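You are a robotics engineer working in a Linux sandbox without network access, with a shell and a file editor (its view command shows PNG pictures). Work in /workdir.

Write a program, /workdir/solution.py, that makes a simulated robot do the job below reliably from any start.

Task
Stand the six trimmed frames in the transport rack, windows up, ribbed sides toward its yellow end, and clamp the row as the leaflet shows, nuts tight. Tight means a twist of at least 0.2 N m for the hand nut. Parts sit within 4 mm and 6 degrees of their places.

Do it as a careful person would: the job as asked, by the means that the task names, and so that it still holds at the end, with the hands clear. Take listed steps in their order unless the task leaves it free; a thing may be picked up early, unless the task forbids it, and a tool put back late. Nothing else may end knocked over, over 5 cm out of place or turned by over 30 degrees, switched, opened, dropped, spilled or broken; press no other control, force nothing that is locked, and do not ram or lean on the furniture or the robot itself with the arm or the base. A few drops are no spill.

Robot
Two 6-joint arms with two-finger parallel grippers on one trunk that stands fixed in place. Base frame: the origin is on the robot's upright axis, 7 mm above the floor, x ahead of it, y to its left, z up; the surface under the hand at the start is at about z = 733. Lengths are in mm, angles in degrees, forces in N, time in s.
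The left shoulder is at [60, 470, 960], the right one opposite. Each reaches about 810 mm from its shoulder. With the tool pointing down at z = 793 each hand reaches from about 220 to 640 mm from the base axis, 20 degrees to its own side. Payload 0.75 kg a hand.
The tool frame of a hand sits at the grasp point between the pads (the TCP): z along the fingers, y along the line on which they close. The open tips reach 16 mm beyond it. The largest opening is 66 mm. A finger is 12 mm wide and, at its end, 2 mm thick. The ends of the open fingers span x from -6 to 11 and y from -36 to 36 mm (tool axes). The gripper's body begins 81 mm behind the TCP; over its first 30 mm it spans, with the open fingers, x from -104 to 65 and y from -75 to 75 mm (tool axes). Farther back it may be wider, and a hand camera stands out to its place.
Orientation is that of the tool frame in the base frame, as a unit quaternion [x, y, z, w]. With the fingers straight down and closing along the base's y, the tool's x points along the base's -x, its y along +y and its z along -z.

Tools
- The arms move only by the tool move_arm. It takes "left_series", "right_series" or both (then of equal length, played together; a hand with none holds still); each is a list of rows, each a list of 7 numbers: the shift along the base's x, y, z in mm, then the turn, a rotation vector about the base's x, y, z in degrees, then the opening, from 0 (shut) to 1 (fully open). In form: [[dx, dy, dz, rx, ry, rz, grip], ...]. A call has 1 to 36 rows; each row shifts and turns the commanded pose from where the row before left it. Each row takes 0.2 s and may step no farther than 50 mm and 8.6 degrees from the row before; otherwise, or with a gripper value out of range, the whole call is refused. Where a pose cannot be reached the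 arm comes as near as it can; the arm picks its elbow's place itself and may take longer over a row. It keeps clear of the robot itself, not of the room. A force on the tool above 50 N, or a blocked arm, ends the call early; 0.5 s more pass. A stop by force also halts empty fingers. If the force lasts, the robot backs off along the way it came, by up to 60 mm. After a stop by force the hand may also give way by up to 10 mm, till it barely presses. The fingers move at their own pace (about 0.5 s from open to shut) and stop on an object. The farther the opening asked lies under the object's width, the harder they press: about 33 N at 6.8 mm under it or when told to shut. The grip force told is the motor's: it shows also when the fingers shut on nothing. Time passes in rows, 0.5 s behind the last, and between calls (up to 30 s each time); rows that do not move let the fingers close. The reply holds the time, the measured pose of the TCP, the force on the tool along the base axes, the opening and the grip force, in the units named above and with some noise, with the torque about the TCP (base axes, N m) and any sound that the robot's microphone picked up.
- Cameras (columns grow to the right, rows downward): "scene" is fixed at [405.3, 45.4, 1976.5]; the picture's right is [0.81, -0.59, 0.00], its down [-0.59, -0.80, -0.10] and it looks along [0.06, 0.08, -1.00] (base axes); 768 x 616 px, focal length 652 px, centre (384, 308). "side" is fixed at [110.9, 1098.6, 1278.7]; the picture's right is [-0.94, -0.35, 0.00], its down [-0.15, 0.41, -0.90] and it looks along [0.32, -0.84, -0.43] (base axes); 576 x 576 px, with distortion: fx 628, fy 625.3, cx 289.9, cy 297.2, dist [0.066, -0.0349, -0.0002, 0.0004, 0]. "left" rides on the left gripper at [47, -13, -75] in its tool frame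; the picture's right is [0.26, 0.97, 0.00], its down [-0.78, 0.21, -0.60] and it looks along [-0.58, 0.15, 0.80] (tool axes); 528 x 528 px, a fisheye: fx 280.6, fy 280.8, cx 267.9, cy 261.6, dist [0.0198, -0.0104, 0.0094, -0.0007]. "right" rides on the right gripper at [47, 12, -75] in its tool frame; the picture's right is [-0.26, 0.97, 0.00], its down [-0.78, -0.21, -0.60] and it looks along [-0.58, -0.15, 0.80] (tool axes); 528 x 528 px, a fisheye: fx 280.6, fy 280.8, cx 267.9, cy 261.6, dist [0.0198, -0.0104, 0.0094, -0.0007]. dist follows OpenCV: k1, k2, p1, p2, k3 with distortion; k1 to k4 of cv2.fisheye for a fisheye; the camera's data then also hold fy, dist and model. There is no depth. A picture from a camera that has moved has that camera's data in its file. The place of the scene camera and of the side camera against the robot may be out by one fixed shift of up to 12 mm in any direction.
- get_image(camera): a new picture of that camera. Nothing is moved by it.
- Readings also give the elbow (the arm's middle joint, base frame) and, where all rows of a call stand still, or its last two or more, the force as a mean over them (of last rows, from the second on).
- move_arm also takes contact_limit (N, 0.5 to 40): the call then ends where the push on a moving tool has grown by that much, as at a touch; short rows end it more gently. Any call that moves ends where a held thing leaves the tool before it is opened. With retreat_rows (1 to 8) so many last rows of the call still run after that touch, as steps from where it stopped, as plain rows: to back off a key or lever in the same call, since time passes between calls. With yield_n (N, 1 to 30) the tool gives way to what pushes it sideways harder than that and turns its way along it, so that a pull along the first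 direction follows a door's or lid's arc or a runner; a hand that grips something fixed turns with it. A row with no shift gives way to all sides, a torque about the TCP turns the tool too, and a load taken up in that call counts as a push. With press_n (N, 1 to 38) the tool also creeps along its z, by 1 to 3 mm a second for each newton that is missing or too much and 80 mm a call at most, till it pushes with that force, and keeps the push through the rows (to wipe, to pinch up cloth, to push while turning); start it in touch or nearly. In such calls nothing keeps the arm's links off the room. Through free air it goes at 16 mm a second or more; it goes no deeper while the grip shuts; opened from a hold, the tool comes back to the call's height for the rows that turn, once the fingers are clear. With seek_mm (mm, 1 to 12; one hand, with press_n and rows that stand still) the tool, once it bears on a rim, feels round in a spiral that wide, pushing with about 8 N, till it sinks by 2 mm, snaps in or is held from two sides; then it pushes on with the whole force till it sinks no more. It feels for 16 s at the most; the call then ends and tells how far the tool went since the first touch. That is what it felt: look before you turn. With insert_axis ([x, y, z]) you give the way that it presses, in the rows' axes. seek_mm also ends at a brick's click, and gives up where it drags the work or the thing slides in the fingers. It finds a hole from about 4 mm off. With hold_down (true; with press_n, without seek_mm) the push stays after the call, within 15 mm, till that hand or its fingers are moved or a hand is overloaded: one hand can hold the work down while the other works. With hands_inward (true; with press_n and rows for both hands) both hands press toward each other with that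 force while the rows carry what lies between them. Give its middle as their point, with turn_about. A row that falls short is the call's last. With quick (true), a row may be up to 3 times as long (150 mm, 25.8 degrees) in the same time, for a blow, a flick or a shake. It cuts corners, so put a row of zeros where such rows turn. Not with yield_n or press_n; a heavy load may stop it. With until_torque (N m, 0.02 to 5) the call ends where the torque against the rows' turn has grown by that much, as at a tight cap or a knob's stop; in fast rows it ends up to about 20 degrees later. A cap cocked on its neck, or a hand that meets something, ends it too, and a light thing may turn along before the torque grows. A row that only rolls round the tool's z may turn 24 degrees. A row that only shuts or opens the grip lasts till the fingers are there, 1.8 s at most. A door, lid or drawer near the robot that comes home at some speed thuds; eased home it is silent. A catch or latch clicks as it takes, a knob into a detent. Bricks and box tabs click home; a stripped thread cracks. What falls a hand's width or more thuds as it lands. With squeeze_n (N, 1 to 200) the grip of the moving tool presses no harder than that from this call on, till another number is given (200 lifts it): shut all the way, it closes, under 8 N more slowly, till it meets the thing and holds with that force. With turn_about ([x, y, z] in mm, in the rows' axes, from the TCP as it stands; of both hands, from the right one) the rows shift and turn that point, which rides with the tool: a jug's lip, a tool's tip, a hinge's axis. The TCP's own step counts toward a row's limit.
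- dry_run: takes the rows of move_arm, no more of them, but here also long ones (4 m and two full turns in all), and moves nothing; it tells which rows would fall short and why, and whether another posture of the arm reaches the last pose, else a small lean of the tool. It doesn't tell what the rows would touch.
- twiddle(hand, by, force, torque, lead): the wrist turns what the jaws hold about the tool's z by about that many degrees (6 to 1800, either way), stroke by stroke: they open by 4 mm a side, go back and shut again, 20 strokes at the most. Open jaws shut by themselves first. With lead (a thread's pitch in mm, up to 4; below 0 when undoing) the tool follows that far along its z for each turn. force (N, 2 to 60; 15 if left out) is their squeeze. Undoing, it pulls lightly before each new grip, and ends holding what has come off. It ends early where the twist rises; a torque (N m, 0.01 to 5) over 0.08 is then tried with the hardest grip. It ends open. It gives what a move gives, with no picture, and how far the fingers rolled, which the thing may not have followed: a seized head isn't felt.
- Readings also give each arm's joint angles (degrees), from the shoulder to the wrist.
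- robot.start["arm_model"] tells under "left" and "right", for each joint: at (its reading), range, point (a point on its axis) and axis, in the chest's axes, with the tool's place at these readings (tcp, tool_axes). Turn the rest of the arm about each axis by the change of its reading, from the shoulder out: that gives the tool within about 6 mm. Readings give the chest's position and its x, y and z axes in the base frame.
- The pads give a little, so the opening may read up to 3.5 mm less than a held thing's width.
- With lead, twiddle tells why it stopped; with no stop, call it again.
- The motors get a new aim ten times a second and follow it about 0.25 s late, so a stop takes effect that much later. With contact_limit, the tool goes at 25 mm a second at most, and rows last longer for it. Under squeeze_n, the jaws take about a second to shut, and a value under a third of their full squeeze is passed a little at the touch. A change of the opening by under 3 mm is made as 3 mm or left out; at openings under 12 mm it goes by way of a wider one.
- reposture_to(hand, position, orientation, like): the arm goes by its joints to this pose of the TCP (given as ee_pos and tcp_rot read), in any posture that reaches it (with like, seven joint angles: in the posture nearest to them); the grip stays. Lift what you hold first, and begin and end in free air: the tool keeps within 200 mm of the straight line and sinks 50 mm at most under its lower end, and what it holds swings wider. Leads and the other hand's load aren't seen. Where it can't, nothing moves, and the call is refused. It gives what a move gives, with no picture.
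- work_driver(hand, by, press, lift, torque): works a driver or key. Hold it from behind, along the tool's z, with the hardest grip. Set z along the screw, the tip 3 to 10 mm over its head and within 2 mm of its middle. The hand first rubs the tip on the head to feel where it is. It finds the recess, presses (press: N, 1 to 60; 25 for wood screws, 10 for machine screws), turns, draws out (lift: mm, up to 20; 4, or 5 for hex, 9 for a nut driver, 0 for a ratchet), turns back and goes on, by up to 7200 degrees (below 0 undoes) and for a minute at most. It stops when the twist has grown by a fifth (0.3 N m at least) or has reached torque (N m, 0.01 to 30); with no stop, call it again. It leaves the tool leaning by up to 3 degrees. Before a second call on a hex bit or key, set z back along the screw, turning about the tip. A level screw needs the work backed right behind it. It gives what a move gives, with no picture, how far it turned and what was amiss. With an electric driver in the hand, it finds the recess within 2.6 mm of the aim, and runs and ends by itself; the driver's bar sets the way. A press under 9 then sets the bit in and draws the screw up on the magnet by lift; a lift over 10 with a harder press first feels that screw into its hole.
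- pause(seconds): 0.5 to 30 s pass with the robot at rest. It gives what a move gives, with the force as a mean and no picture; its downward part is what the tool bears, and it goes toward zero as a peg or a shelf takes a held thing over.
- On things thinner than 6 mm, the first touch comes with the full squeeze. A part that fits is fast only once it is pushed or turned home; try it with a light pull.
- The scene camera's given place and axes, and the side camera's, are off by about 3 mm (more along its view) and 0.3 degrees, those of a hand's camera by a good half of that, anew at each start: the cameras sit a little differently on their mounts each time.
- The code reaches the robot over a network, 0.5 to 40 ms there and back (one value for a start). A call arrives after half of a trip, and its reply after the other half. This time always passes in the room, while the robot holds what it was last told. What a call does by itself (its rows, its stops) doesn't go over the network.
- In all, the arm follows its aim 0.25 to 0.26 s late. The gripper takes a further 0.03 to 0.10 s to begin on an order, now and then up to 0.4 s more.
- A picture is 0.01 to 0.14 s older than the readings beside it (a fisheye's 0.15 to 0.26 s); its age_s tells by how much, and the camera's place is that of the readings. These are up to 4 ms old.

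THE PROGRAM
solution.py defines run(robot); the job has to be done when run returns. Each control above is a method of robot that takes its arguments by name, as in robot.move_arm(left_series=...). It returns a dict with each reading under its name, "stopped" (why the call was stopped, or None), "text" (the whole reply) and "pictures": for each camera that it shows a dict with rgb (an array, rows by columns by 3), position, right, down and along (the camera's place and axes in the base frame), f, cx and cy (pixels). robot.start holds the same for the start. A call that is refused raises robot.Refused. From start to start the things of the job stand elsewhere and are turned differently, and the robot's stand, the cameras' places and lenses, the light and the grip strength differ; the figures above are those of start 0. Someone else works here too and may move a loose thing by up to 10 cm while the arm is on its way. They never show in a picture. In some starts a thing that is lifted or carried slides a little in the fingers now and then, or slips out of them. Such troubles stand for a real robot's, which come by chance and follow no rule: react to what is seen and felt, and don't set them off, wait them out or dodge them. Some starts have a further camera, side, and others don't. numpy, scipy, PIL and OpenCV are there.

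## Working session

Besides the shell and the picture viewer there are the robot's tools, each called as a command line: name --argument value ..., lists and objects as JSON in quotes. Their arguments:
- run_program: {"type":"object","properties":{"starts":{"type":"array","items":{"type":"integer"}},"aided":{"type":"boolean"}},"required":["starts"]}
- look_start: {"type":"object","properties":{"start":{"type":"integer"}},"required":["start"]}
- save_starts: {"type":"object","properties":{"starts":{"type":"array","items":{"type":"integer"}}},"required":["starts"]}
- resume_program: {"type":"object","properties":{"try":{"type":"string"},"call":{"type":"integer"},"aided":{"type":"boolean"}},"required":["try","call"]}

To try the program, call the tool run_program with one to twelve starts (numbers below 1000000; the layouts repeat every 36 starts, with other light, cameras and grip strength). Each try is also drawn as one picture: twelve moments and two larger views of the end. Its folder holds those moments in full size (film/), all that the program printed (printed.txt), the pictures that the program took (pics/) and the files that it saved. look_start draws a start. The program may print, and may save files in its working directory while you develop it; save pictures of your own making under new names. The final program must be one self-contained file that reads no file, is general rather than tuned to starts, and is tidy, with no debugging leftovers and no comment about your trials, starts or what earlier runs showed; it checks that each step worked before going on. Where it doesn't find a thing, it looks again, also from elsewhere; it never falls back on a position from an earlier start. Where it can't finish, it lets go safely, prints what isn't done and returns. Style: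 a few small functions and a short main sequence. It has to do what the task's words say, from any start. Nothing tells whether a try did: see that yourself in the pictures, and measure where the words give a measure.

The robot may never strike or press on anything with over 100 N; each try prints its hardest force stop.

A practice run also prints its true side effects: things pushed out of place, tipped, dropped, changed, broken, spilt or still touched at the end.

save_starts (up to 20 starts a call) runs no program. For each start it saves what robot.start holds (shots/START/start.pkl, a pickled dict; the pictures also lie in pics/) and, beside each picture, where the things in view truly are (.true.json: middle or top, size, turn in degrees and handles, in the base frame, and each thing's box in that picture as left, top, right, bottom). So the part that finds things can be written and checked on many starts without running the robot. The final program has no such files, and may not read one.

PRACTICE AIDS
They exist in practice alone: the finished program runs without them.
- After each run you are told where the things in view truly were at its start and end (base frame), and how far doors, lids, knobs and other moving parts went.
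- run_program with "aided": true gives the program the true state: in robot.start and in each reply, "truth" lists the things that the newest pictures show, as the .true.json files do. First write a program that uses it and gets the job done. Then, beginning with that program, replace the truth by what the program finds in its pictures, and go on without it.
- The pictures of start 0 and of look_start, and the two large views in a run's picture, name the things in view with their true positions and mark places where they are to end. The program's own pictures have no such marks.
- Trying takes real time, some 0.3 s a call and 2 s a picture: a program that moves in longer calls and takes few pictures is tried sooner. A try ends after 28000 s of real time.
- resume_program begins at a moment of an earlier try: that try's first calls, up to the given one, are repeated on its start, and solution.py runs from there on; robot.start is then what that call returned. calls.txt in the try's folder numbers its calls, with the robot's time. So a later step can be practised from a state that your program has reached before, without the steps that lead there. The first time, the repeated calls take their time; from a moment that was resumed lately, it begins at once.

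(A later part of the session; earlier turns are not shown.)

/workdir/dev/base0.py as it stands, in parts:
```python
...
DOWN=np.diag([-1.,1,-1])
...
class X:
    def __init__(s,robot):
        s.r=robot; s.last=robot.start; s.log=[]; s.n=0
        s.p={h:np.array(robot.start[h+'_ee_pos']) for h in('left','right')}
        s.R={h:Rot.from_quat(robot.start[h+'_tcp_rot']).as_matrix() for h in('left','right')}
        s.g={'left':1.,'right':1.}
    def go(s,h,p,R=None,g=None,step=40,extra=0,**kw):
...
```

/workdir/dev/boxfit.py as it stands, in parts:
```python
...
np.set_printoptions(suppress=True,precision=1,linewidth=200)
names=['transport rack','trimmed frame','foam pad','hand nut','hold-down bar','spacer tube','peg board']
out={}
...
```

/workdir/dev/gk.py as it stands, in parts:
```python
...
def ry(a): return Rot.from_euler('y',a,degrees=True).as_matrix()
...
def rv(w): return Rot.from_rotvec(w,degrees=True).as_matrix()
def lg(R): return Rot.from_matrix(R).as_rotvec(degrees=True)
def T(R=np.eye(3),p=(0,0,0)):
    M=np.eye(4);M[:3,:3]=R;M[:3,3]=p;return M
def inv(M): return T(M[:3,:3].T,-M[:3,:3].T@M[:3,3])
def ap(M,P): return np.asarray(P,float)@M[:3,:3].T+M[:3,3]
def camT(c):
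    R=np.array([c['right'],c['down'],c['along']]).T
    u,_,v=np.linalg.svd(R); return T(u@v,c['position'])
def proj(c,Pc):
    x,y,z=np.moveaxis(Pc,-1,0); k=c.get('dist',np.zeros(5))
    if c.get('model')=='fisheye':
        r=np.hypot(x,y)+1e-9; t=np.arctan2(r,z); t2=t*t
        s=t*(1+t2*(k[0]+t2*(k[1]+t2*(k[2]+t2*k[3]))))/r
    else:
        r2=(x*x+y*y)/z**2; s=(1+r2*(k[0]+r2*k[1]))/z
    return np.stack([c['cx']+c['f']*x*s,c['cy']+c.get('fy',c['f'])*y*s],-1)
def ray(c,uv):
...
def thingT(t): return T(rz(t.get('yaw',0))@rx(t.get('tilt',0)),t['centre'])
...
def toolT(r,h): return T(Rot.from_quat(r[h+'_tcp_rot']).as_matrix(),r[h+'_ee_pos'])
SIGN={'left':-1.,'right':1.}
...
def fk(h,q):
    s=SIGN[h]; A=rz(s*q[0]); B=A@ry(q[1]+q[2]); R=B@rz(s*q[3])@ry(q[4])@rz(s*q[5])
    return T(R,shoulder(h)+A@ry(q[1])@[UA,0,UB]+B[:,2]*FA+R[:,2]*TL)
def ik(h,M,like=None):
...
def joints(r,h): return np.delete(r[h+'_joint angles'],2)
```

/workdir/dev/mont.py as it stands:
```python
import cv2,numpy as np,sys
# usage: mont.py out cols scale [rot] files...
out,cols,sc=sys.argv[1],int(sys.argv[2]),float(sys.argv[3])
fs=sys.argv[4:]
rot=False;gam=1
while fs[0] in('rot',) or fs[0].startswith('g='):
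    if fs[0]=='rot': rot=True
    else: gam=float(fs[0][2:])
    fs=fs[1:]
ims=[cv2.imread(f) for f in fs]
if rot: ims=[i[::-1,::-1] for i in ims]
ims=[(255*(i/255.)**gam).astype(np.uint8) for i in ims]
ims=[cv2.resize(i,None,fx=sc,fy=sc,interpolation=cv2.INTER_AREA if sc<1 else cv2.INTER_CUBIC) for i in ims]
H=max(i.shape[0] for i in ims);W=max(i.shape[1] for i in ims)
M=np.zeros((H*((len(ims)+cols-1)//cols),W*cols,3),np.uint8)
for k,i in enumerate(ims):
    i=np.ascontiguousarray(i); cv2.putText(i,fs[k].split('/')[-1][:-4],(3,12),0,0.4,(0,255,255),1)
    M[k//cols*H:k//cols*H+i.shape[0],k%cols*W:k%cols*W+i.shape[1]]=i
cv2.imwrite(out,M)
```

```bash
cd /workdir; ls runs; cut -c1-900 runs/005_start0/printed.txt | head -36
```

```text
003_start4
004_start0
005_start0
005_start4
005_start9
{'stopped': None, 'text': 'left hand would fall short: row 2 (row 2: the arm is stretched; short by 529.0 mm and 0.0 degrees; no clear posture reaches the last pose from here)', 'left hand would fall short': 'row 2 (row 2: the arm is stretched; short by 529.0 mm and 0.0 degrees; no clear posture reaches the last pose from here)', 'truth': [{'name': 'transport rack', 'centre': [503.0, 78.0, 828.0], 'size': [370.0, 196.0, 190.0], 'yaw': -92.0, 'tilt': 0, 'foot_top_z': [733.0, 923.0]}, {'name': 'trimmed frame', 'centre': [507.0, 354.0, 808.0], 'size': [190.0, 150.0, 36.0], 'yaw': -6.0, 'tilt': 90, 'foot_top_z': [733.0, 883.0]}, {'name': 'trimmed frame', 'centre': [461.0, 425.0, 808.0], 'size': [190.0, 150.0, 36.0], 'yaw': 177.0, 'tilt': 90, 'foot_top_z': [733.0, 883.0]}, {'name': 'trimmed frame', 'centre': [478.0, 510.0, 808.0], 'size': [190.0, 150.0, 36.0], 'yaw': -3.0, 'tilt': 90, 'foot_t
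left [-43.8  -5.1  97.8  -0.   87.2 -43.8] [-0.3  1.5 -1.   0.8  0.9 -0.2] None
right [-43.8  -5.1  97.8   0.   87.2 -43.8] [-0.5  2.1 -2.4  1.2  3.  -0.5] None
left [39.6  3.6 92.  22.1 60.8 98.5] [ 0.4 -0.3 -0.1 -2.   0.9  1.7] None
left [  27.5   28.5   63.1    0.4   74.5 -112. ] [ 0.   1.  -2.   0.7  2.9  0.1] None
left [ 45.5  -3.3 107.6 -11.9  61.5 -69.6] [-0.9  2.  -1.4  1.9  1.7 -2.1] None
left [ 57.1   1.7 103.9  -4.5  45.3 146.1] [ 0.5  0.3 -0.9 -2.   2.6  1.6] None
left [ 49.6   1.6 102.5  -5.4  59.7 -52.5] [-0.6  0.5 -0.1  1.7  0.9 -1.5] None
left [ 50.4   5.9  91.1 -18.9  74.  -77.5] [-0.5  0.3 -0.9  1.5  1.6 -0.9] None
left [ 57.4   1.9 100.2 -26.4  67.5 -53.4] [-0.9  1.8 -1.4  2.   1.3 -2. ] None
left [ 3.460e+01 -7.200e+00  1.068e+02  1.000e-01  5.280e+01  2.250e+01] [ 0.2  1.1  0.1  0.2  0.1 -0.3] None
left [28.1 -1.6 93.6 11.7 73.7 57.3] [ 0.6 -0.6  0.4 -0.7 -0.2  0.8] None
left [49.4  1.7 98.9 -2.8 48.3 17.6] [-0.5 -0.9  0.4  0.9 -0.2 -0.5] None
left [  46.7  -10.2  114.9  -17.1   46.3 -106.9] [-0.1  1.9 -1.8  1.7  2.3 -1.4] None
left [ 47.5  -5.5 106.3 -11.4  56.7  80.3] [ 0.4 -0.6  0.5 -1.2  0.3  0.6] None
left [ 42.7  -0.9 100.   -5.6  65.5 -99.8] [-0.2  0.3 -0.9  1.   1.9 -0.6] None
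left [ 30.8  38.3  36.   14.5  90.4 -30.1] [-0.1 -0.1  0.6  0.7 -0.1 -0.3] None
left [ 35.    8.8  85.4  15.   75.6 -80.7] [-0.5  2.3 -0.9  0.8  1.6 -0.2] None
left [ 49.9 -10.6 121.9 -12.6  32.6 -90.9] [-0.6  1.7 -1.6  2.7  2.4 -2.5] None
left [ 57.9   3.7  97.5  -2.6  55.4 121.3] [ 0.5  0.1 -0.3 -1.7  1.   1.3] None
left [ 57.4   1.2 101.6 -17.6  60.6 -75.8] [-0.3  2.2 -1.5  1.8  1.3 -1.2] None
left [ 40.2 -13.3 117.7  13.1  38.2 -20.8] [-0.   1.5 -0.6  1.2  0.8 -1.2] None
left [ 58.   37.3  35.6 -13.9 101.3 -36.6] [-0.3  0.9 -1.6  1.   0.9 -0. ] None
left [ 30.5 -16.8 120.5  10.9  39.6  76.8] [ 1.2  1.2 -0.3 -2.3  0.1  2.3] None
left [ 38.1  30.1  50.6   2.5  92.1 -11.3] [-0.2 -0.1  0.5  0.6 -0.2  0.2] None
left [42.4  8.6 78.1  7.2 75.9 43. ] [ 0.2  1.7  0.  -0.5 -0.2  0.5] None
left [ 45.  -16.  123.6 -10.4  33.9  57.8] [ 0.3  1.2 -0.  -0.6  0.1  0.8] None
left [ 58.2  15.4  71.2  -6.3  83.2 129.6] [ 0.4  0.2 -0.1 -1.1  0.4  0.4] None
left [10.2 13.9 84.6 40.7 73.9 -8.6] [ 0.3  1.5  0.6  0.3 -0.3  0.1] None
left [ 61.9  -3.6  95.3 -20.   72.6 160.9] [ 0.3  2.5 -1.5 -0.3  1.4 -0. ] None
left [ 15.7 -30.1 136.3  31.2  47.1  95.2] [ 1.4  0.9 -0.9 -2.7  0.6  3.1] None
left [40.4  6.3 86.2 -6.8 75.5 58.3] [ 0.1 -0.3  0.4 -0.2 -0.3  0.6] None
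left [25.  29.7 51.9 25.9 82.9 42.8] [ 0.4  0.1  0.3 -0.8 -0.3  0.5] None
left [ 32.2  -7.6 100.5  -0.   87.   32.2] [-0.3  1.4 -0.3  0.4 -0.2  0. ] None
left [-43.8  -5.1  97.8  -0.   87.2 -43.8] [ 0.2 -0.1 -0.1  0.7  0.7 -0. ] None
right [46.7 14.6 76.7  2.5 75.  44. ] [-0.4 -0.9  0.5  0.5  0.3 -0.4] None
```

```bash
cd /workdir; python3 dev/mont.py dev/m.png 3 1 rot g=0.7 runs/005_start4/p00[359]*.png runs/005_start4/p04[159]*.png; sed -n 34,40p runs/005_start0/printed.txt
```

```text
left [ 32.2  -7.6 100.5  -0.   87.   32.2] [-0.3  1.4 -0.3  0.4 -0.2  0. ] None
left [-43.8  -5.1  97.8  -0.   87.2 -43.8] [ 0.2 -0.1 -0.1  0.7  0.7 -0. ] None
right [46.7 14.6 76.7  2.5 75.  44. ] [-0.4 -0.9  0.5  0.5  0.3 -0.4] None
right [64.2 39.3 35.7 -2.6 92.  70.4] [-0.  -0.9  1.  -0.2 -0.6 -0.3] None
right [  17.1   32.3   44.6   21.4   84.7 -129. ] [ 0.   5.4 -7.1 -0.4  5.7  1.7] None
right [  28.7   51.5   23.6   22.    83.9 -162.1] [-1.4  3.1 -9.4 -1.3  8.3  7.9] None
right [ 47.   13.1  91.2  -3.9  32.  -82.3] [-2.5  0.  -1.4  3.6  6.   0.9] None
```

View /workdir/dev/m.png

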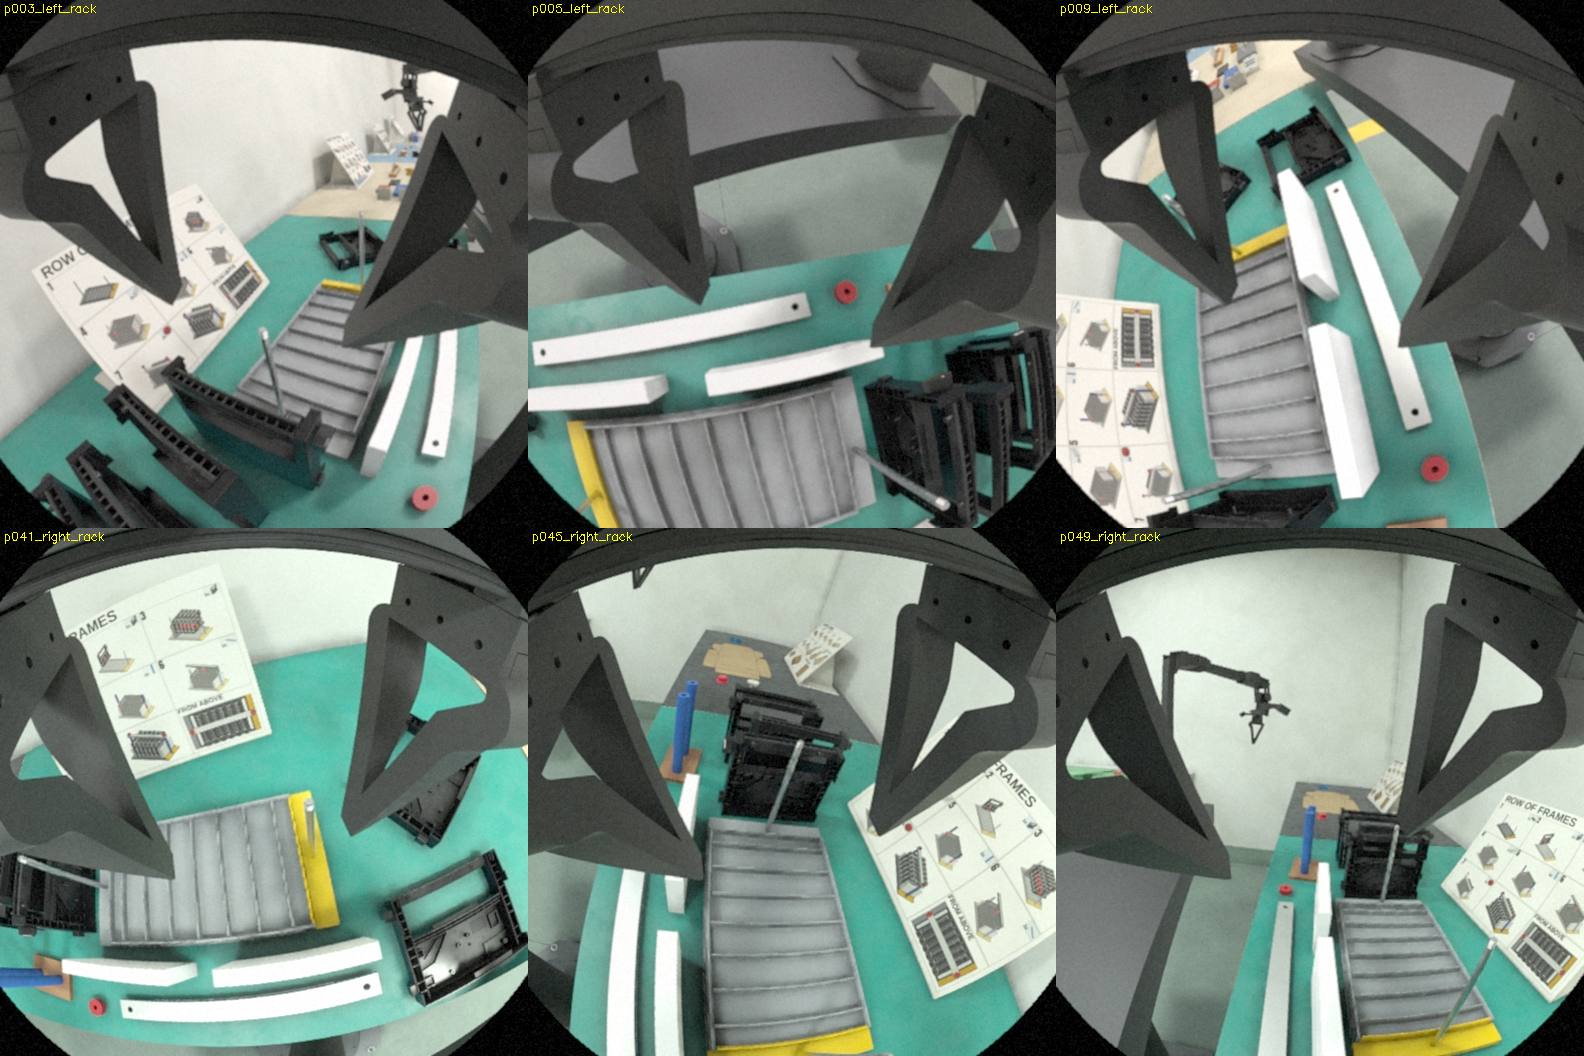

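```bash
cd /workdir/dev; cat > vis0.py <<'E'
from gk import *
from scipy.ndimage import map_coordinates
np.set_printoptions(suppress=True,precision=2,linewidth=200)
PAINT=dict(table=(40,115,95),black=(22,22,22),white=(235,235,235),grey=(135,135,135),yellow=(200,160,20),red=(170,35,35),blue=(30,60,150),wood=(150,100,50),steel=(170,170,170))
PN=list(PAINT)
def box(paint,x,y,z): return ('box',PN.index(paint),np.array([x[0],y[0],z[0]],float),np.array([x[1],y[1],z[1]],float))
def cyl(paint,x,y,r,z): return ('cyl',PN.index(paint),np.array([x-r,y-r,z[0]],float),np.array([x+r,y+r,z[1]],float))
def pm(a): return (-a,a)
MODELS={
'transport rack':[box('grey',(-185,160),pm(98),(-95,-85)),box('yellow',(160,185),pm(98),(-95,-85))],
'foam pad':[box('white',pm(10),pm(88),pm(45))],
'hold-down bar':[box('white',pm(185),pm(15),(-2,8))],
'hand nut':[cyl('red',0,0,15,pm(8))],
'spacer tube':[cyl('blue',0,0,10,pm(78))],
'peg board':[box('wood',pm(55),pm(35),(-20,-10))],
'trimmed frame':[box('black',pm(92),pm(75),pm(18))],
}
def cast(scene,o,D):
    best=np.full(len(D),1e5); paint=np.zeros(len(D),int); who=np.full(len(D),-1); face=np.zeros(len(D),int)
    for i,(parts,M) in enumerate(scene):
        ol=M[:3,:3].T@(o-M[:3,3]); d=D@M[:3,:3]+1e-12
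        for k,p,lo,hi in parts:
            a,b=(lo-ol)/d,(hi-ol)/d; n,f=np.minimum(a,b),np.maximum(a,b)
            if k=='cyl':
                c=ol[:2]-(lo+hi)[:2]/2; A=(d[:,:2]**2).sum(1); B=d[:,:2]@c; disc=B*B-A*(c@c-((hi[0]-lo[0])/2)**2)
                s=np.sqrt(np.maximum(disc,0)); n[:,0]=n[:,1]=(-B-s)/A; f[:,0]=f[:,1]=(-B+s)/A
            t=n.max(1); hit=(t<f.min(1))&(t>0)&(t<best)
            best[hit]=t[hit]; paint[hit]=p; who[hit]=i; face[hit]=n.argmax(1)[hit]
    return best,paint,who,face
def edges(parts,eye,step=6):
    P=[];Dn=[];K=[]
    for j,(k,p,lo,hi) in enumerate(parts):
        segs=[]
        if k=='box':
            for ax in range(3):
                for u in(lo,hi):
                    for v in(lo,hi):
                        a=np.zeros(3);a[(ax+1)%3]=u[(ax+1)%3];a[(ax+2)%3]=v[(ax+2)%3];b=a.copy();a[ax]=lo[ax];b[ax]=hi[ax];segs.append((a,b))
        else:
            c=(lo+hi)/2;r=(hi[0]-lo[0])/2;e=(eye-c)[:2];a0=np.arctan2(e[1],e[0]);da=np.arccos(min(1,r/np.linalg.norm(e)))
            for a in(a0-da,a0+da):
                xy=c[:2]+r*np.array([np.cos(a),np.sin(a)]);segs.append((np.r_[xy,lo[2]],np.r_[xy,hi[2]]))
            a=np.arange(20)*np.pi/10
            for z in(lo[2],hi[2]):
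                P.append(np.c_[c[0]+r*np.cos(a),c[1]+r*np.sin(a),a*0+z]);Dn.append(np.c_[-np.sin(a),np.cos(a),a*0]);K+=[j]*20
        for a,b in segs:
            L=np.linalg.norm(b-a);n=int(L/step)
            if n: P.append(a+(b-a)*((np.arange(n)+.5)/n)[:,None]);Dn.append(np.tile((b-a)/L,(n,1)));K+=[j]*n
    return np.vstack(P),np.vstack(Dn),np.array(K)
def feat(rgb): return np.sqrt(np.asarray(rgb,np.float32)+4)
def samp(img,uv):
    s=uv.shape[:-1]; m=uv.reshape(-1,s[-1] if len(s)>1 else 1,2).astype(np.float32)
    return cv2.remap(img,m,None,cv2.INTER_LINEAR,borderMode=cv2.BORDER_REPLICATE).reshape(*s,*img.shape[2:])
def samples(scene,c,C,use,mask,same=False,step=6):
    out=[]
    for i in use:
        parts,M=scene[i]; P,D,K=edges(parts,ap(inv(M),C[:3,3]),step); out.append((P,ap(M,P),D@M[:3,:3].T,np.full(len(P),i),K))
    L,P,D,I,K=(np.concatenate(a) for a in zip(*out)); Ci=inv(C)
    uv=proj(c,ap(Ci,P)); t=proj(c,ap(Ci,P+D*.1))-uv; n=t[:,::-1]*[1,-1]/(np.linalg.norm(t,axis=1)[:,None]+1e-12)
    H,W=mask.shape; ok=(ap(Ci,P)[:,2]>5)&(uv>3).all(1)&(uv<[W-4,H-4]).all(1)
    ok[ok]=mask[uv[ok,1].astype(int),uv[ok,0].astype(int)]
    L,P,I,K,uv,n=L[ok],P[ok],I[ok],K[ok],uv[ok],n[ok]; d=np.linalg.norm(P-C[:3,3],axis=1)
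    a=cast(scene,C[:3,3],ray(c,uv+n*.7)@C[:3,:3].T); b=cast(scene,C[:3,3],ray(c,uv-n*.7)@C[:3,:3].T); m=cast(scene,C[:3,3],(P-C[:3,3])/d[:,None])
    ok=(m[0]>d-.5)&((a[1]!=b[1])|(same&((a[3]!=b[3])|(abs(a[0]-b[0])>8))))
    return dict(L=L[ok],P=P[ok],I=I[ok],K=K[ok],uv=uv[ok],n=n[ok],a=a[1][ok],b=b[1][ok])
def search(F,S,pal,R):
    e=pal[S['a']]-pal[S['b']]; e/=np.linalg.norm(e,axis=1)[:,None]
    t=np.arange(-R-2,R+2.1,.5); v=(samp(F,S['uv'][:,None]+S['n'][:,None]*t[:,None])*e[:,None]).sum(2)
    g=v[:,4:]-v[:,:-4]; t=t[2:-2]
    j=np.argmax(g[:,2:-2]*np.exp(-.5*(t[2:-2]/(R*1.2))**2),1)+2; r=np.arange(len(j))
    y0,y1,y2=g[r,j-2],g[r,j],g[r,j+2]; off=t[j]+np.clip(.5*(y0-y2)/np.minimum(y0-2*y1+y2,-1e-6),-1,1)
    return off,y1
def fitcam(scene,c,C,rgb,use,mask,pivot,coarse=True):
    F=cv2.GaussianBlur(feat(rgb),(0,0),.7); pal=feat(list(PAINT.values()))
    if coarse:
      for span,st,sg in((8,1,3),(1.2,.4,1.5)):
        S=samples(scene,c,C,use,mask,step=10); e=pal[S['a']]-pal[S['b']]; e/=np.linalg.norm(e,axis=1)[:,None]
        B=cv2.GaussianBlur(F,(0,0),sg); g=np.arange(-span,span+.01,st); W=np.stack(np.meshgrid(g,g,g[::2]),-1).reshape(-1,3)
        A=C[:3,:3]; Rs=rv(W@A.T)
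        Pc=(np.einsum('nj,kji->kni',S['P']-pivot,Rs)+pivot-C[:3,3])@A
        uv=proj(c,Pc); sc=np.clip(((samp(B,uv+S['n']*sg)-samp(B,uv-S['n']*sg))*e).sum(-1),-1,3).mean(1)
        Rb=Rs[sc.argmax()]; C=T(Rb,pivot-Rb@pivot)@C
    for R in(7,5,3,2,2):
        S=samples(scene,c,C,use,mask); off,g=search(F,S,pal,R); ok=g>.7
        tg=S['uv']+S['n']*off[:,None]
        def mv(x): Rb=rv(x[3:]); return T(Rb,pivot-Rb@pivot+x[:3])@C
        def res(x): return np.r_[((proj(c,ap(inv(mv(x)),S['P']))-tg)*S['n']).sum(1)[ok],x*.02]
        f=least_squares(res,np.zeros(6),loss='cauchy',f_scale=R/4); C=mv(f.x)
    S['tg']=tg;S['ok']=ok
    return C,S,f
def load(run):
    L=pickle.load(open(f'../runs/{run}/log.pkl','rb'))
    for d in L: d['rgb']=cv2.imread(f"../runs/{run}/{d['name']}.png")[:,:,::-1].copy()
    return L
def truth(L):
    th={}
    for d in L:
        for t in d['truth']:
            if t['name'] in MODELS: th[t['name'],tuple(t['centre'])]=t
    return list(th.values())
def handmask(L,h):
    m=np.percentile([d['rgb'].max(2) for d in L if d['cam']==h],85,axis=0)>75
    return cv2.erode(m.astype(np.uint8),np.ones((9,9)))>0
def overlay(rgb,S,sc=2,gam=.7,col=(0,0,255)):
    im=cv2.resize((255*(rgb[:,:,::-1]/255)**gam).astype(np.uint8),None,fx=sc,fy=sc,interpolation=cv2.INTER_CUBIC)
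    for p in S['uv']:
        x,y=np.round((p+.5)*sc-.5).astype(int); im[y:y+2,x:x+2]=col
    return im
E
cat > fit1.py <<'E'
from vis0 import *
import sys
for run in sys.argv[1:]:
    L=load(run); th=truth(L); scene=[(MODELS[t['name']],thingT(t)) for t in th]
    use=[i for i,t in enumerate(th) if t['name']!='trimmed frame']
    masks={h:handmask(L,h) for h in SIGN}; out={}; ims=[]
    for d in L:
        h=d['cam']
        if h not in SIGN: continue
        c=d['pic']; C0=camT(c); Tt=toolT(d,h)
        C,S,f=fitcam(scene,c,C0,d['rgb'],use,masks[h],Tt[:3,3])
        Tr=C@inv(C0)@Tt; out[d['name']]=C
        if run==sys.argv[1]: print(d['name'][:6],joints(d,h).round(0),(Tr-Tt)[:3,3].round(1),lg(Tr[:3,:3]@Tt[:3,:3].T).round(1),'tool',lg(Tt[:3,:3].T@Tr[:3,:3]).round(1),len(f.fun),round(np.median(abs(f.fun)),2))
        ims.append(overlay(d['rgb'],S,1.5))
    pickle.dump(out,open(f'poses_{run}.pkl','wb'))
    if run==sys.argv[1]: cv2.imwrite('m.png',np.hstack([ims[7],ims[39]]))
E
time python3 fit1.py 005_start4 005_start0 005_start9
```

```text
p002_l [ 61.  -6. 116. -42.  48.  48.] [ 2.3 10.7  2. ] [ 1.3 -0.6  0.8] tool [-1.6  0.4  0.3] 554 0.45
p003_l [ 22.   9.  85.  13.  60. -67.] [ 4.1 10.2 -9.5] [ 0.2  2.4 -1.1] tool [2.7 0.2 0.2] 332 0.39
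p004_l [  35.   45.   35.    2.   87. -112.] [3.7 5.2 1.4] [ 1.5  1.9 -0.5] tool [ 2.3 -0.9  0.4] 527 0.45
p005_l [  60.   20.   78.  -21.   71. -157.] [ 3.7 10.5  6.9] [0.  0.5 0.2] tool [-0.3 -0.5 -0.2] 541 0.3
p006_l [ 17. -22. 123.  28.  47. -81.] [-6.9  4.3  3.4] [ 1.1  0.6 -1.5] tool [1.3 0.5 1.3] 403 0.28
p007_l [ 33.   3. 104.   4.  49. -18.] [-1.2  7.1  0. ] [ 1.2  1.3 -0.8] tool [0.5 1.7 0.8] 537 0.35
p008_l [ 57.  20.  71. -17.  79. -81.] [5.7 7.1 3.3] [1.6 1.1 0.2] tool [1.9 0.2 0.4] 676 0.47
p009_l [ 63.  17.  81. -24.  71. -59.] [12.2  5.4  2.5] [2.1 1.8 0.3] tool [2.7 0.5 0.7] 530 0.4
p010_l [46.  6. 92. -2. 56. 24.] [-0.9  9.4  1.7] [ 1.4  0.9 -0.7] tool [-0.6  1.5  0.8] 653 0.42
p011_l [40. 11. 77. 10. 78. 59.] [-1.   4.   1.9] [ 1.9  1.2 -1. ] tool [-2.3  0.7  0.7] 597 0.32
p012_l [56. 17. 78. -4. 55. 18.] [ 9.6  8.1 -1.9] [ 1.9  2.5 -0.5] tool [0.3 3.2 0.1] 444 0.43
p013_l [  54.    4.  100.  -14.   48. -111.] [5.3 4.1 2.3] [ 1.9  1.1 -0. ] tool [ 2.  -1.   0.5] 589 0.52
p014_l [ 56.   8.  89. -12.  61.  79.] [2.7 6.1 1.4] [ 2.1  1.1 -0.1] tool [-2.3  0.5  0.6] 459 0.29
p015_l [  51.   12.   83.   -5.   69. -101.] [5.8 5.8 2.2] [ 1.8  1.4 -0.4] tool [ 2.1 -0.5  0.6] 624 0.45
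p016_l [ 57.   5. 106.  -9.  35. -95.] [7.6 5.5 1.5] [ 1.9  1.4 -0.5] tool [ 2.2 -0.9  0.6] 459 0.46
p017_l [ 63.  16.  82. -16.  64. -80.] [12.4  7.   1.1] [ 1.4  2.  -0.3] tool [ 2.1 -1.   0.5] 455 0.42
p018_l [ 50.   2. 103.  11.  39. -18.] [11.8  7.1 -3.3] [ 1.4  3.  -1.6] tool [2.6 2.7 0.1] 437 0.55
p019_l [ 42.  -3. 107.   8.  42.  80.] [-1.7  8.6  0.1] [ 0.6  1.3 -1.2] tool [-1.4  1.1  0.7] 468 0.39
p020_l [50. 27. 51.  6. 86. 46.] [1.6 7.9 0.5] [ 2.   1.2 -0.6] tool [-1.8  1.5  0.4] 615 0.39
p021_l [ 54.  -0. 108. -12.  36.  59.] [-0.3 10.2  0.4] [ 1.2  0.5 -0.4] tool [-1.   0.8  0.6] 554 0.47
p022_l [ 64.  44.  23.  -6. 104. 127.] [2.  5.3 2.7] [2.1 0.9 0. ] tool [-1.7 -1.5  0.2] 612 0.44
p023_l [22. 26. 70. 38. 77. -3.] [ 0.7  9.2 -7.1] [ 0.2  2.  -2. ] tool [0.6 2.7 0.3] 622 0.43
p024_l [  4.   9. 115.  74.  60.  11.] [ 3.4 -3.4 -4.7] [-1.2  1.9 -3.1] tool [-1.6  3.5 -0.3] 565 0.36
p025_l [ 67.  13.  73. -18.  78. 157.] [9.6 3.1 0.9] [2.4 1.8 0.4] tool [-1.9 -2.4  0.4] 625 0.47
p026_l [50. 21. 66. -8. 82. 58.] [-0.3  5.4  1.4] [2.1 1.  0.1] tool [-2.2  0.7  0.3] 521 0.32
p027_l [16. 21. 95. 70. 62. -9.] [ 0.2 -3.2 -5.9] [-0.5  1.7 -3.2] tool [-0.   3.6  0. ] 560 0.4
p028_l [ 27.  -3. 110.   6.  44. -63.] [-0.9  6.6  1.8] [ 0.9  1.9 -0.4] tool [1.9 0.9 0.1] 314 0.33
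p029_l [ 44.   6.  88.  -2.  72. -44.] [3.5 7.5 3.2] [ 1.7  1.3 -0.3] tool [1.3 1.6 0.5] 560 0.38
p030_l [  6.   4. 118.  78.  50.  13.] [ 2.1 -5.6 -6.2] [-1.2  1.5 -3.2] tool [-1.6  3.3 -0.1] 596 0.41
p031_l [ 37.  29.  56.   4.  89. -20.] [ 3.7 10.3 -2.9] [ 0.6  2.1 -0.2] tool [ 1.4  1.6 -0. ] 551 0.41
p032_r [59. 15. 75. -3. 77. 71.] [ 2.9 -1.2  0.8] [-0.8  0.1 -0.1] tool [ 0.8 -0.   0. ] 636 0.43
p033_r [   7.   25.   57.   21.   83. -131.] [ -2.8 -19.9   4.6] [-0.1  0.2 -0.2] tool [-0.2 -0.   0.2] 597 0.37
p034_r [  20.   33.   57.   22.   72. -168.] [12.2  3.3  3.4] [-1.4  1.9  1.3] tool [-1.  -2.4 -0.5] 455 0.63
p035_r [ 38.   2. 106.  -2.  32. -84.] [ 0.  -0.4 -5.6] [0.1 0.4 0.2] tool [-0.3 -0.3  0.1] 482 0.39
p036_r [ 21.  13.  86.  25.  58. 166.] [-1.4  0.6  0.3] [-0.7  0.3  0.4] tool [-0.3 -0.7 -0.4] 573 0.43
p037_r [ -4.  -1. 115.  62.  72. 135.] [ 0.1 -1.  -1.8] [-0.2  0.7  0.8] tool [ 0.1 -1.1  0.2] 556 0.37
p038_r [ 66.  13.  87. -16.  56.  95.] [ 2.  -0.5  2.2] [-0.7  0.2 -0.5] tool [ 0.8 -0.3  0.3] 568 0.41
p039_r [ 29.   5. 107.  54.  45.  65.] [ 0.1 -1.  -7.2] [-0.   0.3  0.5] tool [ 0.5  0.3 -0.1] 607 0.38
p040_r [ 68.  31.  57. -23.  82.  43.] [ 9.3 -2.2  0.8] [-0.1  1.8 -0.5] tool [-0.5  1.7  0.4] 580 0.5
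p041_r [33. 27. 56. 15. 93. 40.] [ 1.4 -0.5 -5.5] [-0.6  0.2 -0.1] tool [0.6 0.1 0.2] 614 0.29
p042_r [  30.   37.   31.    3.  104. -146.] [3.4 2.  1.6] [-0.8  0.9  0.2] tool [-0.8 -0.9 -0.1] 545 0.52
p043_r [ 37.  -3. 110.  23.  42. -93.] [ 0.6 -1.6 -3.5] [0.  0.3 0.5] tool [-0.4 -0.4 -0.2] 669 0.48
p044_r [ 45.  34.  55.   3.  78. 133.] [ 0.3  1.  -3. ] [-1.2  0.4  0.1] tool [ 0.5 -1.2 -0.1] 395 0.41
p045_r [ 51.  26.  61. -12.  76. -34.] [ -2.7 -12.9  -7.3] [ 1.2 -0.3 -0.3] tool [ 0.3 -1.   0.7] 600 0.56
p046_r [  19.   38.   50.   18.   89. -146.] [9.6 0.6 2.7] [-1.   1.8  0.1] tool [-1.4 -1.4  0.5] 340 0.58
p047_r [ 66.  29.  62. -22.  71. -46.] [0.3 0.6 0.6] [-0.6  0.  -0. ] tool [-0.3  0.5 -0.3] 500 0.33
p048_r [  42.   22.   69.   -8.   60. -121.] [ 0.8 -1.4 -2.8] [-0.2  0.5  0.1] tool [-0.3 -0.4 -0. ] 376 0.3
p049_r [ 29. -21. 124.  36.  49. -82.] [ -4.  -17.5  -5.3] [ 0.8 -0.3  0.5] tool [ 0.1 -1.  -0.4] 627 0.34
p050_r [  47.  -13.  123.   -3.   37. -130.] [ 0.3 -1.2 -7.1] [0.4 0.8 0.1] tool [ 0.4 -0.8  0.4] 656 0.36
p051_r [ 64.  22.  70. -23.  59. 113.] [ 8.8 -0.5 -3.1] [-0.7  1.3 -0.6] tool [1.5 0.1 0.5] 490 0.34
p052_r [  1.   7. 106.  51.  56. 132.] [ 0.7 -0.7  0.9] [-0.6  0.8  0.9] tool [ 0.1 -1.3 -0.3] 554 0.43
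p053_r [38. 34. 43. -0. 99. -1.] [ 0.6 -0.2 -4.3] [-0.1  0.1 -0.3] tool [0.  0.1 0.3] 428 0.31
p054_r [ 40.  22.  64.  -2.  88. -83.] [-2.   0.6 -1.8] [-0.1  0.2 -0.3] tool [-0.2  0.   0.3] 684 0.31
p055_r [ 50.  40.  38. -16.  88.   6.] [-0.1 -1.3 -7.3] [ 0.3 -0.3 -0.2] tool [ 0.1 -0.4  0.3] 399 0.46
p056_r [ 31.  -5. 102.  15.  57.   4.] [ 1.6 -3.2 -9.6] [0.  0.1 0.3] tool [-0.2  0.1 -0.2] 704 0.37
p057_r [  50.   -7.  108.  -10.   50. -102.] [ 0.2 -1.4 -6.7] [0.2 0.4 0. ] tool [ 0.  -0.4  0.2] 618 0.34
p058_r [ 15.  -5. 117.  50.  58.  20.] [ 0.4 -1.5 -8.7] [0.1 0.2 0.3] tool [ 0.1  0.4 -0. ] 774 0.38
p059_r [ 62.  14.  82. -26.  66. -72.] [ 2.6 -1.7 -4.3] [ 0.4  0.7 -0.2] tool [-0.3 -0.7  0.4] 670 0.46
p060_r [  11.   39.   34.   33.   94. -121.] [14.9  1.9  2.1] [-1.1  1.9  1. ] tool [-2.3 -0.9  0.2] 483 0.56
p061_r [ 38.   5.  86.   3.  64. -51.] [-0.  -1.7 -5.6] [0.1 0.1 0.1] tool [-0.1 -0.2 -0. ] 582 0.34
real	0m44.616s
user	0m44.347s
sys	0m1.209s
```

View /workdir/dev/m.png

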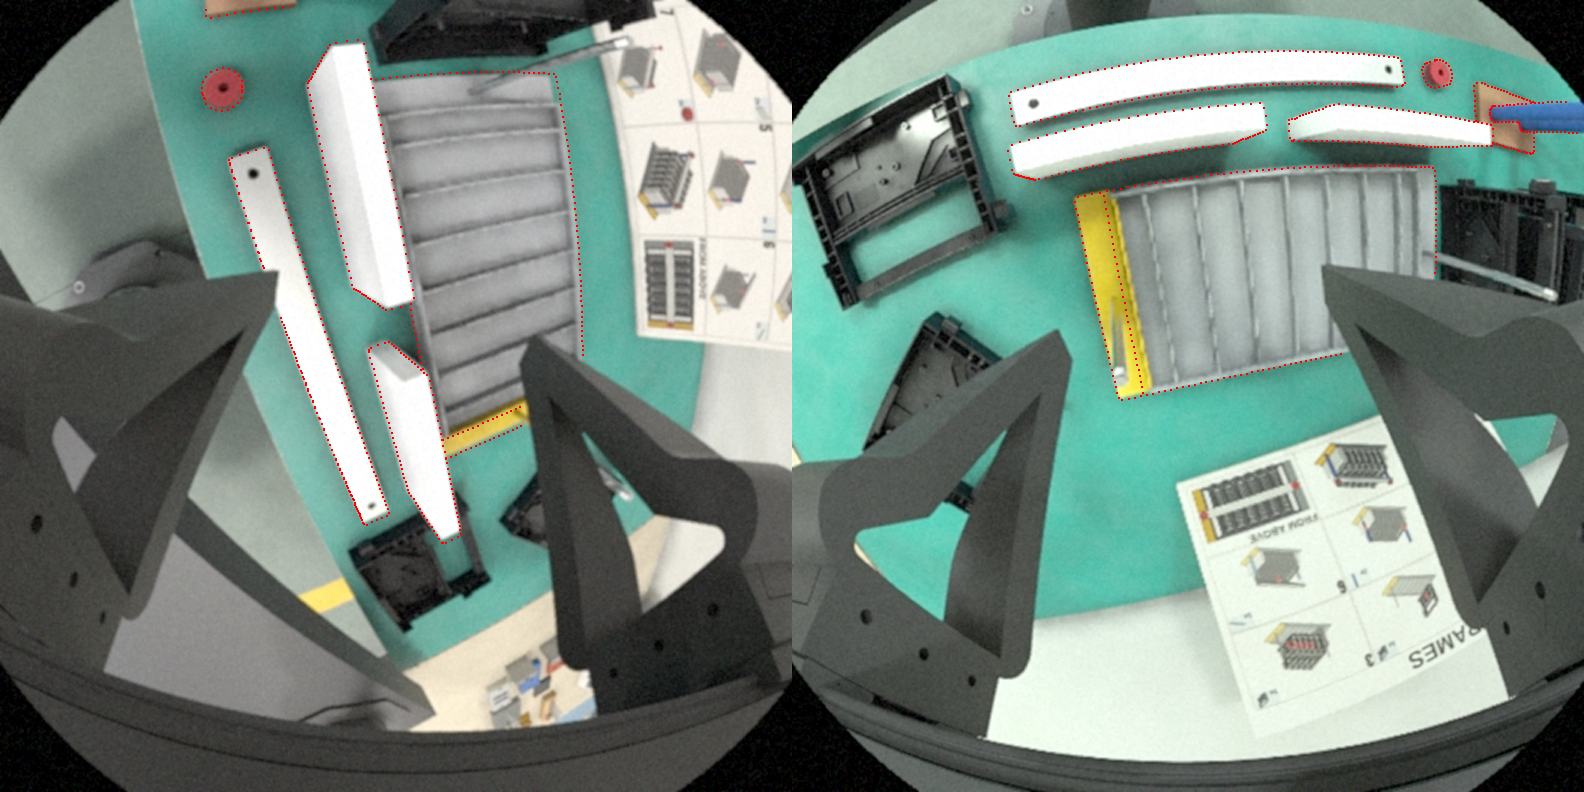

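```bash
cd /workdir; sed -i 's/^        print(h,.cmd.*$/        s.moves.append(dict(h=h,p=p,R=R,r={k:v for k,v in r.items() if k not in("pictures","truth")})); pickle.dump(s.moves,open("moves.pkl","wb")) if len(s.moves)%10==0 else 0/; s/s.log=\[\]; s.n=0/s.log=[]; s.n=0; s.moves=[]/' dev/base0.py
cat >> dev/base0.py <<'E'
def goq(x,h,q,extra=1):
    q0=ik(h,T(x.R[h],x.p[h])); n=int(max(1,np.ceil(np.abs(q-q0).sum()/8)))
    Ms=[fk(h,q0+(q-q0)*i/n) for i in range(n+1)]
    while max(np.linalg.norm((b-a)[:3,3]) for a,b in zip(Ms,Ms[1:]))>45:
        n+=1; Ms=[fk(h,q0+(q-q0)*i/n) for i in range(n+1)]
    rows=[[float(v) for v in(*(b-a)[:3,3],*lg(b[:3,:3]@a[:3,:3].T),x.g[h])] for a,b in zip(Ms,Ms[1:])]+[[0,0,0,0,0,0,x.g[h]]]*extra
    for i in range(0,len(rows),36): x.last=r=x.r.move_arm(**{h+'_series':rows[i:i+36]})
    x.p[h]=Ms[-1][:3,3]; x.R[h]=Ms[-1][:3,:3]
    return r
E
cat dev/gk.py dev/base0.py > solution.py; cat >> solution.py <<'E'
def run(robot):
    x=X(robot); h='right'
    goq(x,h,ik(h,T(ry(-40)@DOWN,[700,-470,930])))
    for ax in (2,0,1):
        e=np.eye(3)[ax]
        for s,n in((1,14),(-1,18),(1,6)):
            for i in range(n): x.go(h,x.p[h]+e*s*(2.5 if ax==2 else 1.5))
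        for i in range(2): x.go(h,x.p[h],extra=10)
    for ax in (1,0,2):
        e=np.eye(3)[ax]
        for s,n in((1,9),(-1,12),(1,3)):
            for i in range(n): x.go(h,x.p[h],rv(e*s*.6)@x.R[h])
    for d in(60,-60,20,-20,60,-60):
        x.go(h,x.p[h]+[0,0,d]); x.go(h,x.p[h]); x.go(h,x.p[h],extra=15)
    pickle.dump(x.moves,open("moves.pkl","wb"))
E
```

```text
(no output)
```

run_program --starts '[4]'

```text
start 4: the program ran to its end; ended at 194 s after 211 calls; force stops 0; side effects: none; picture: runs/006_start4/film.png
truly, at the start (base frame, mm): transport rack middle [532.0, -22.0, 831.0], turned -103.0 degrees; trimmed frame middle [584.0, 194.0, 811.0], turned -11.0 degrees; trimmed frame middle [644.0, 259.0, 811.0], turned 165.0 degrees; trimmed frame middle [616.0, 337.0, 811.0], turned -13.0 degrees; trimmed frame middle [639.0, 391.0, 811.0], turned 167.0 degrees; trimmed frame middle [313.0, -322.0, 754.0], turned -96.0 degrees; trimmed frame middle [530.0, -388.0, 754.0], turned -64.0 degrees; foam pad middle [426.0, 110.0, 781.0], turned -14.0 degrees; spacer tube middle [450.0, 360.0, 824.0], turned -107.0 degrees; foam pad middle [373.0, -117.0, 781.0], turned -12.0 degrees; spacer tube middle [432.0, 303.0, 824.0], turned -107.0 degrees; hold-down bar middle [335.0, -16.0, 744.0], turned -101.0 degrees; hand nut middle [376.0, 222.0, 744.0], turned 170.0 degrees; hand nut middle [647.0, 472.0, 744.0], turned -150.0 degrees; red knob middle [607.0, 814.0, 746.0], turned -102.0 degrees
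truly, at the end (base frame, mm): transport rack middle [532.0, -22.0, 831.0], turned -103.0 degrees; trimmed frame middle [584.0, 194.0, 811.0], turned -11.0 degrees; trimmed frame middle [644.0, 259.0, 811.0], turned 165.0 degrees; trimmed frame middle [616.0, 337.0, 811.0], turned -13.0 degrees; trimmed frame middle [639.0, 391.0, 811.0], turned 167.0 degrees; trimmed frame middle [313.0, -322.0, 754.0], turned -96.0 degrees; trimmed frame middle [530.0, -388.0, 754.0], turned -64.0 degrees; foam pad middle [426.0, 110.0, 781.0], turned -14.0 degrees; spacer tube middle [450.0, 360.0, 824.0], turned -107.0 degrees; foam pad middle [373.0, -117.0, 781.0], turned -12.0 degrees; spacer tube middle [432.0, 303.0, 824.0], turned -107.0 degrees; hold-down bar middle [335.0, -16.0, 744.0], turned -101.0 degrees; hand nut middle [376.0, 222.0, 744.0], turned 170.0 degrees; hand nut middle [647.0, 472.0, 744.0], turned -150.0 degrees; red knob middle [607.0, 814.0, 746.0], turned -102.0 degrees
```

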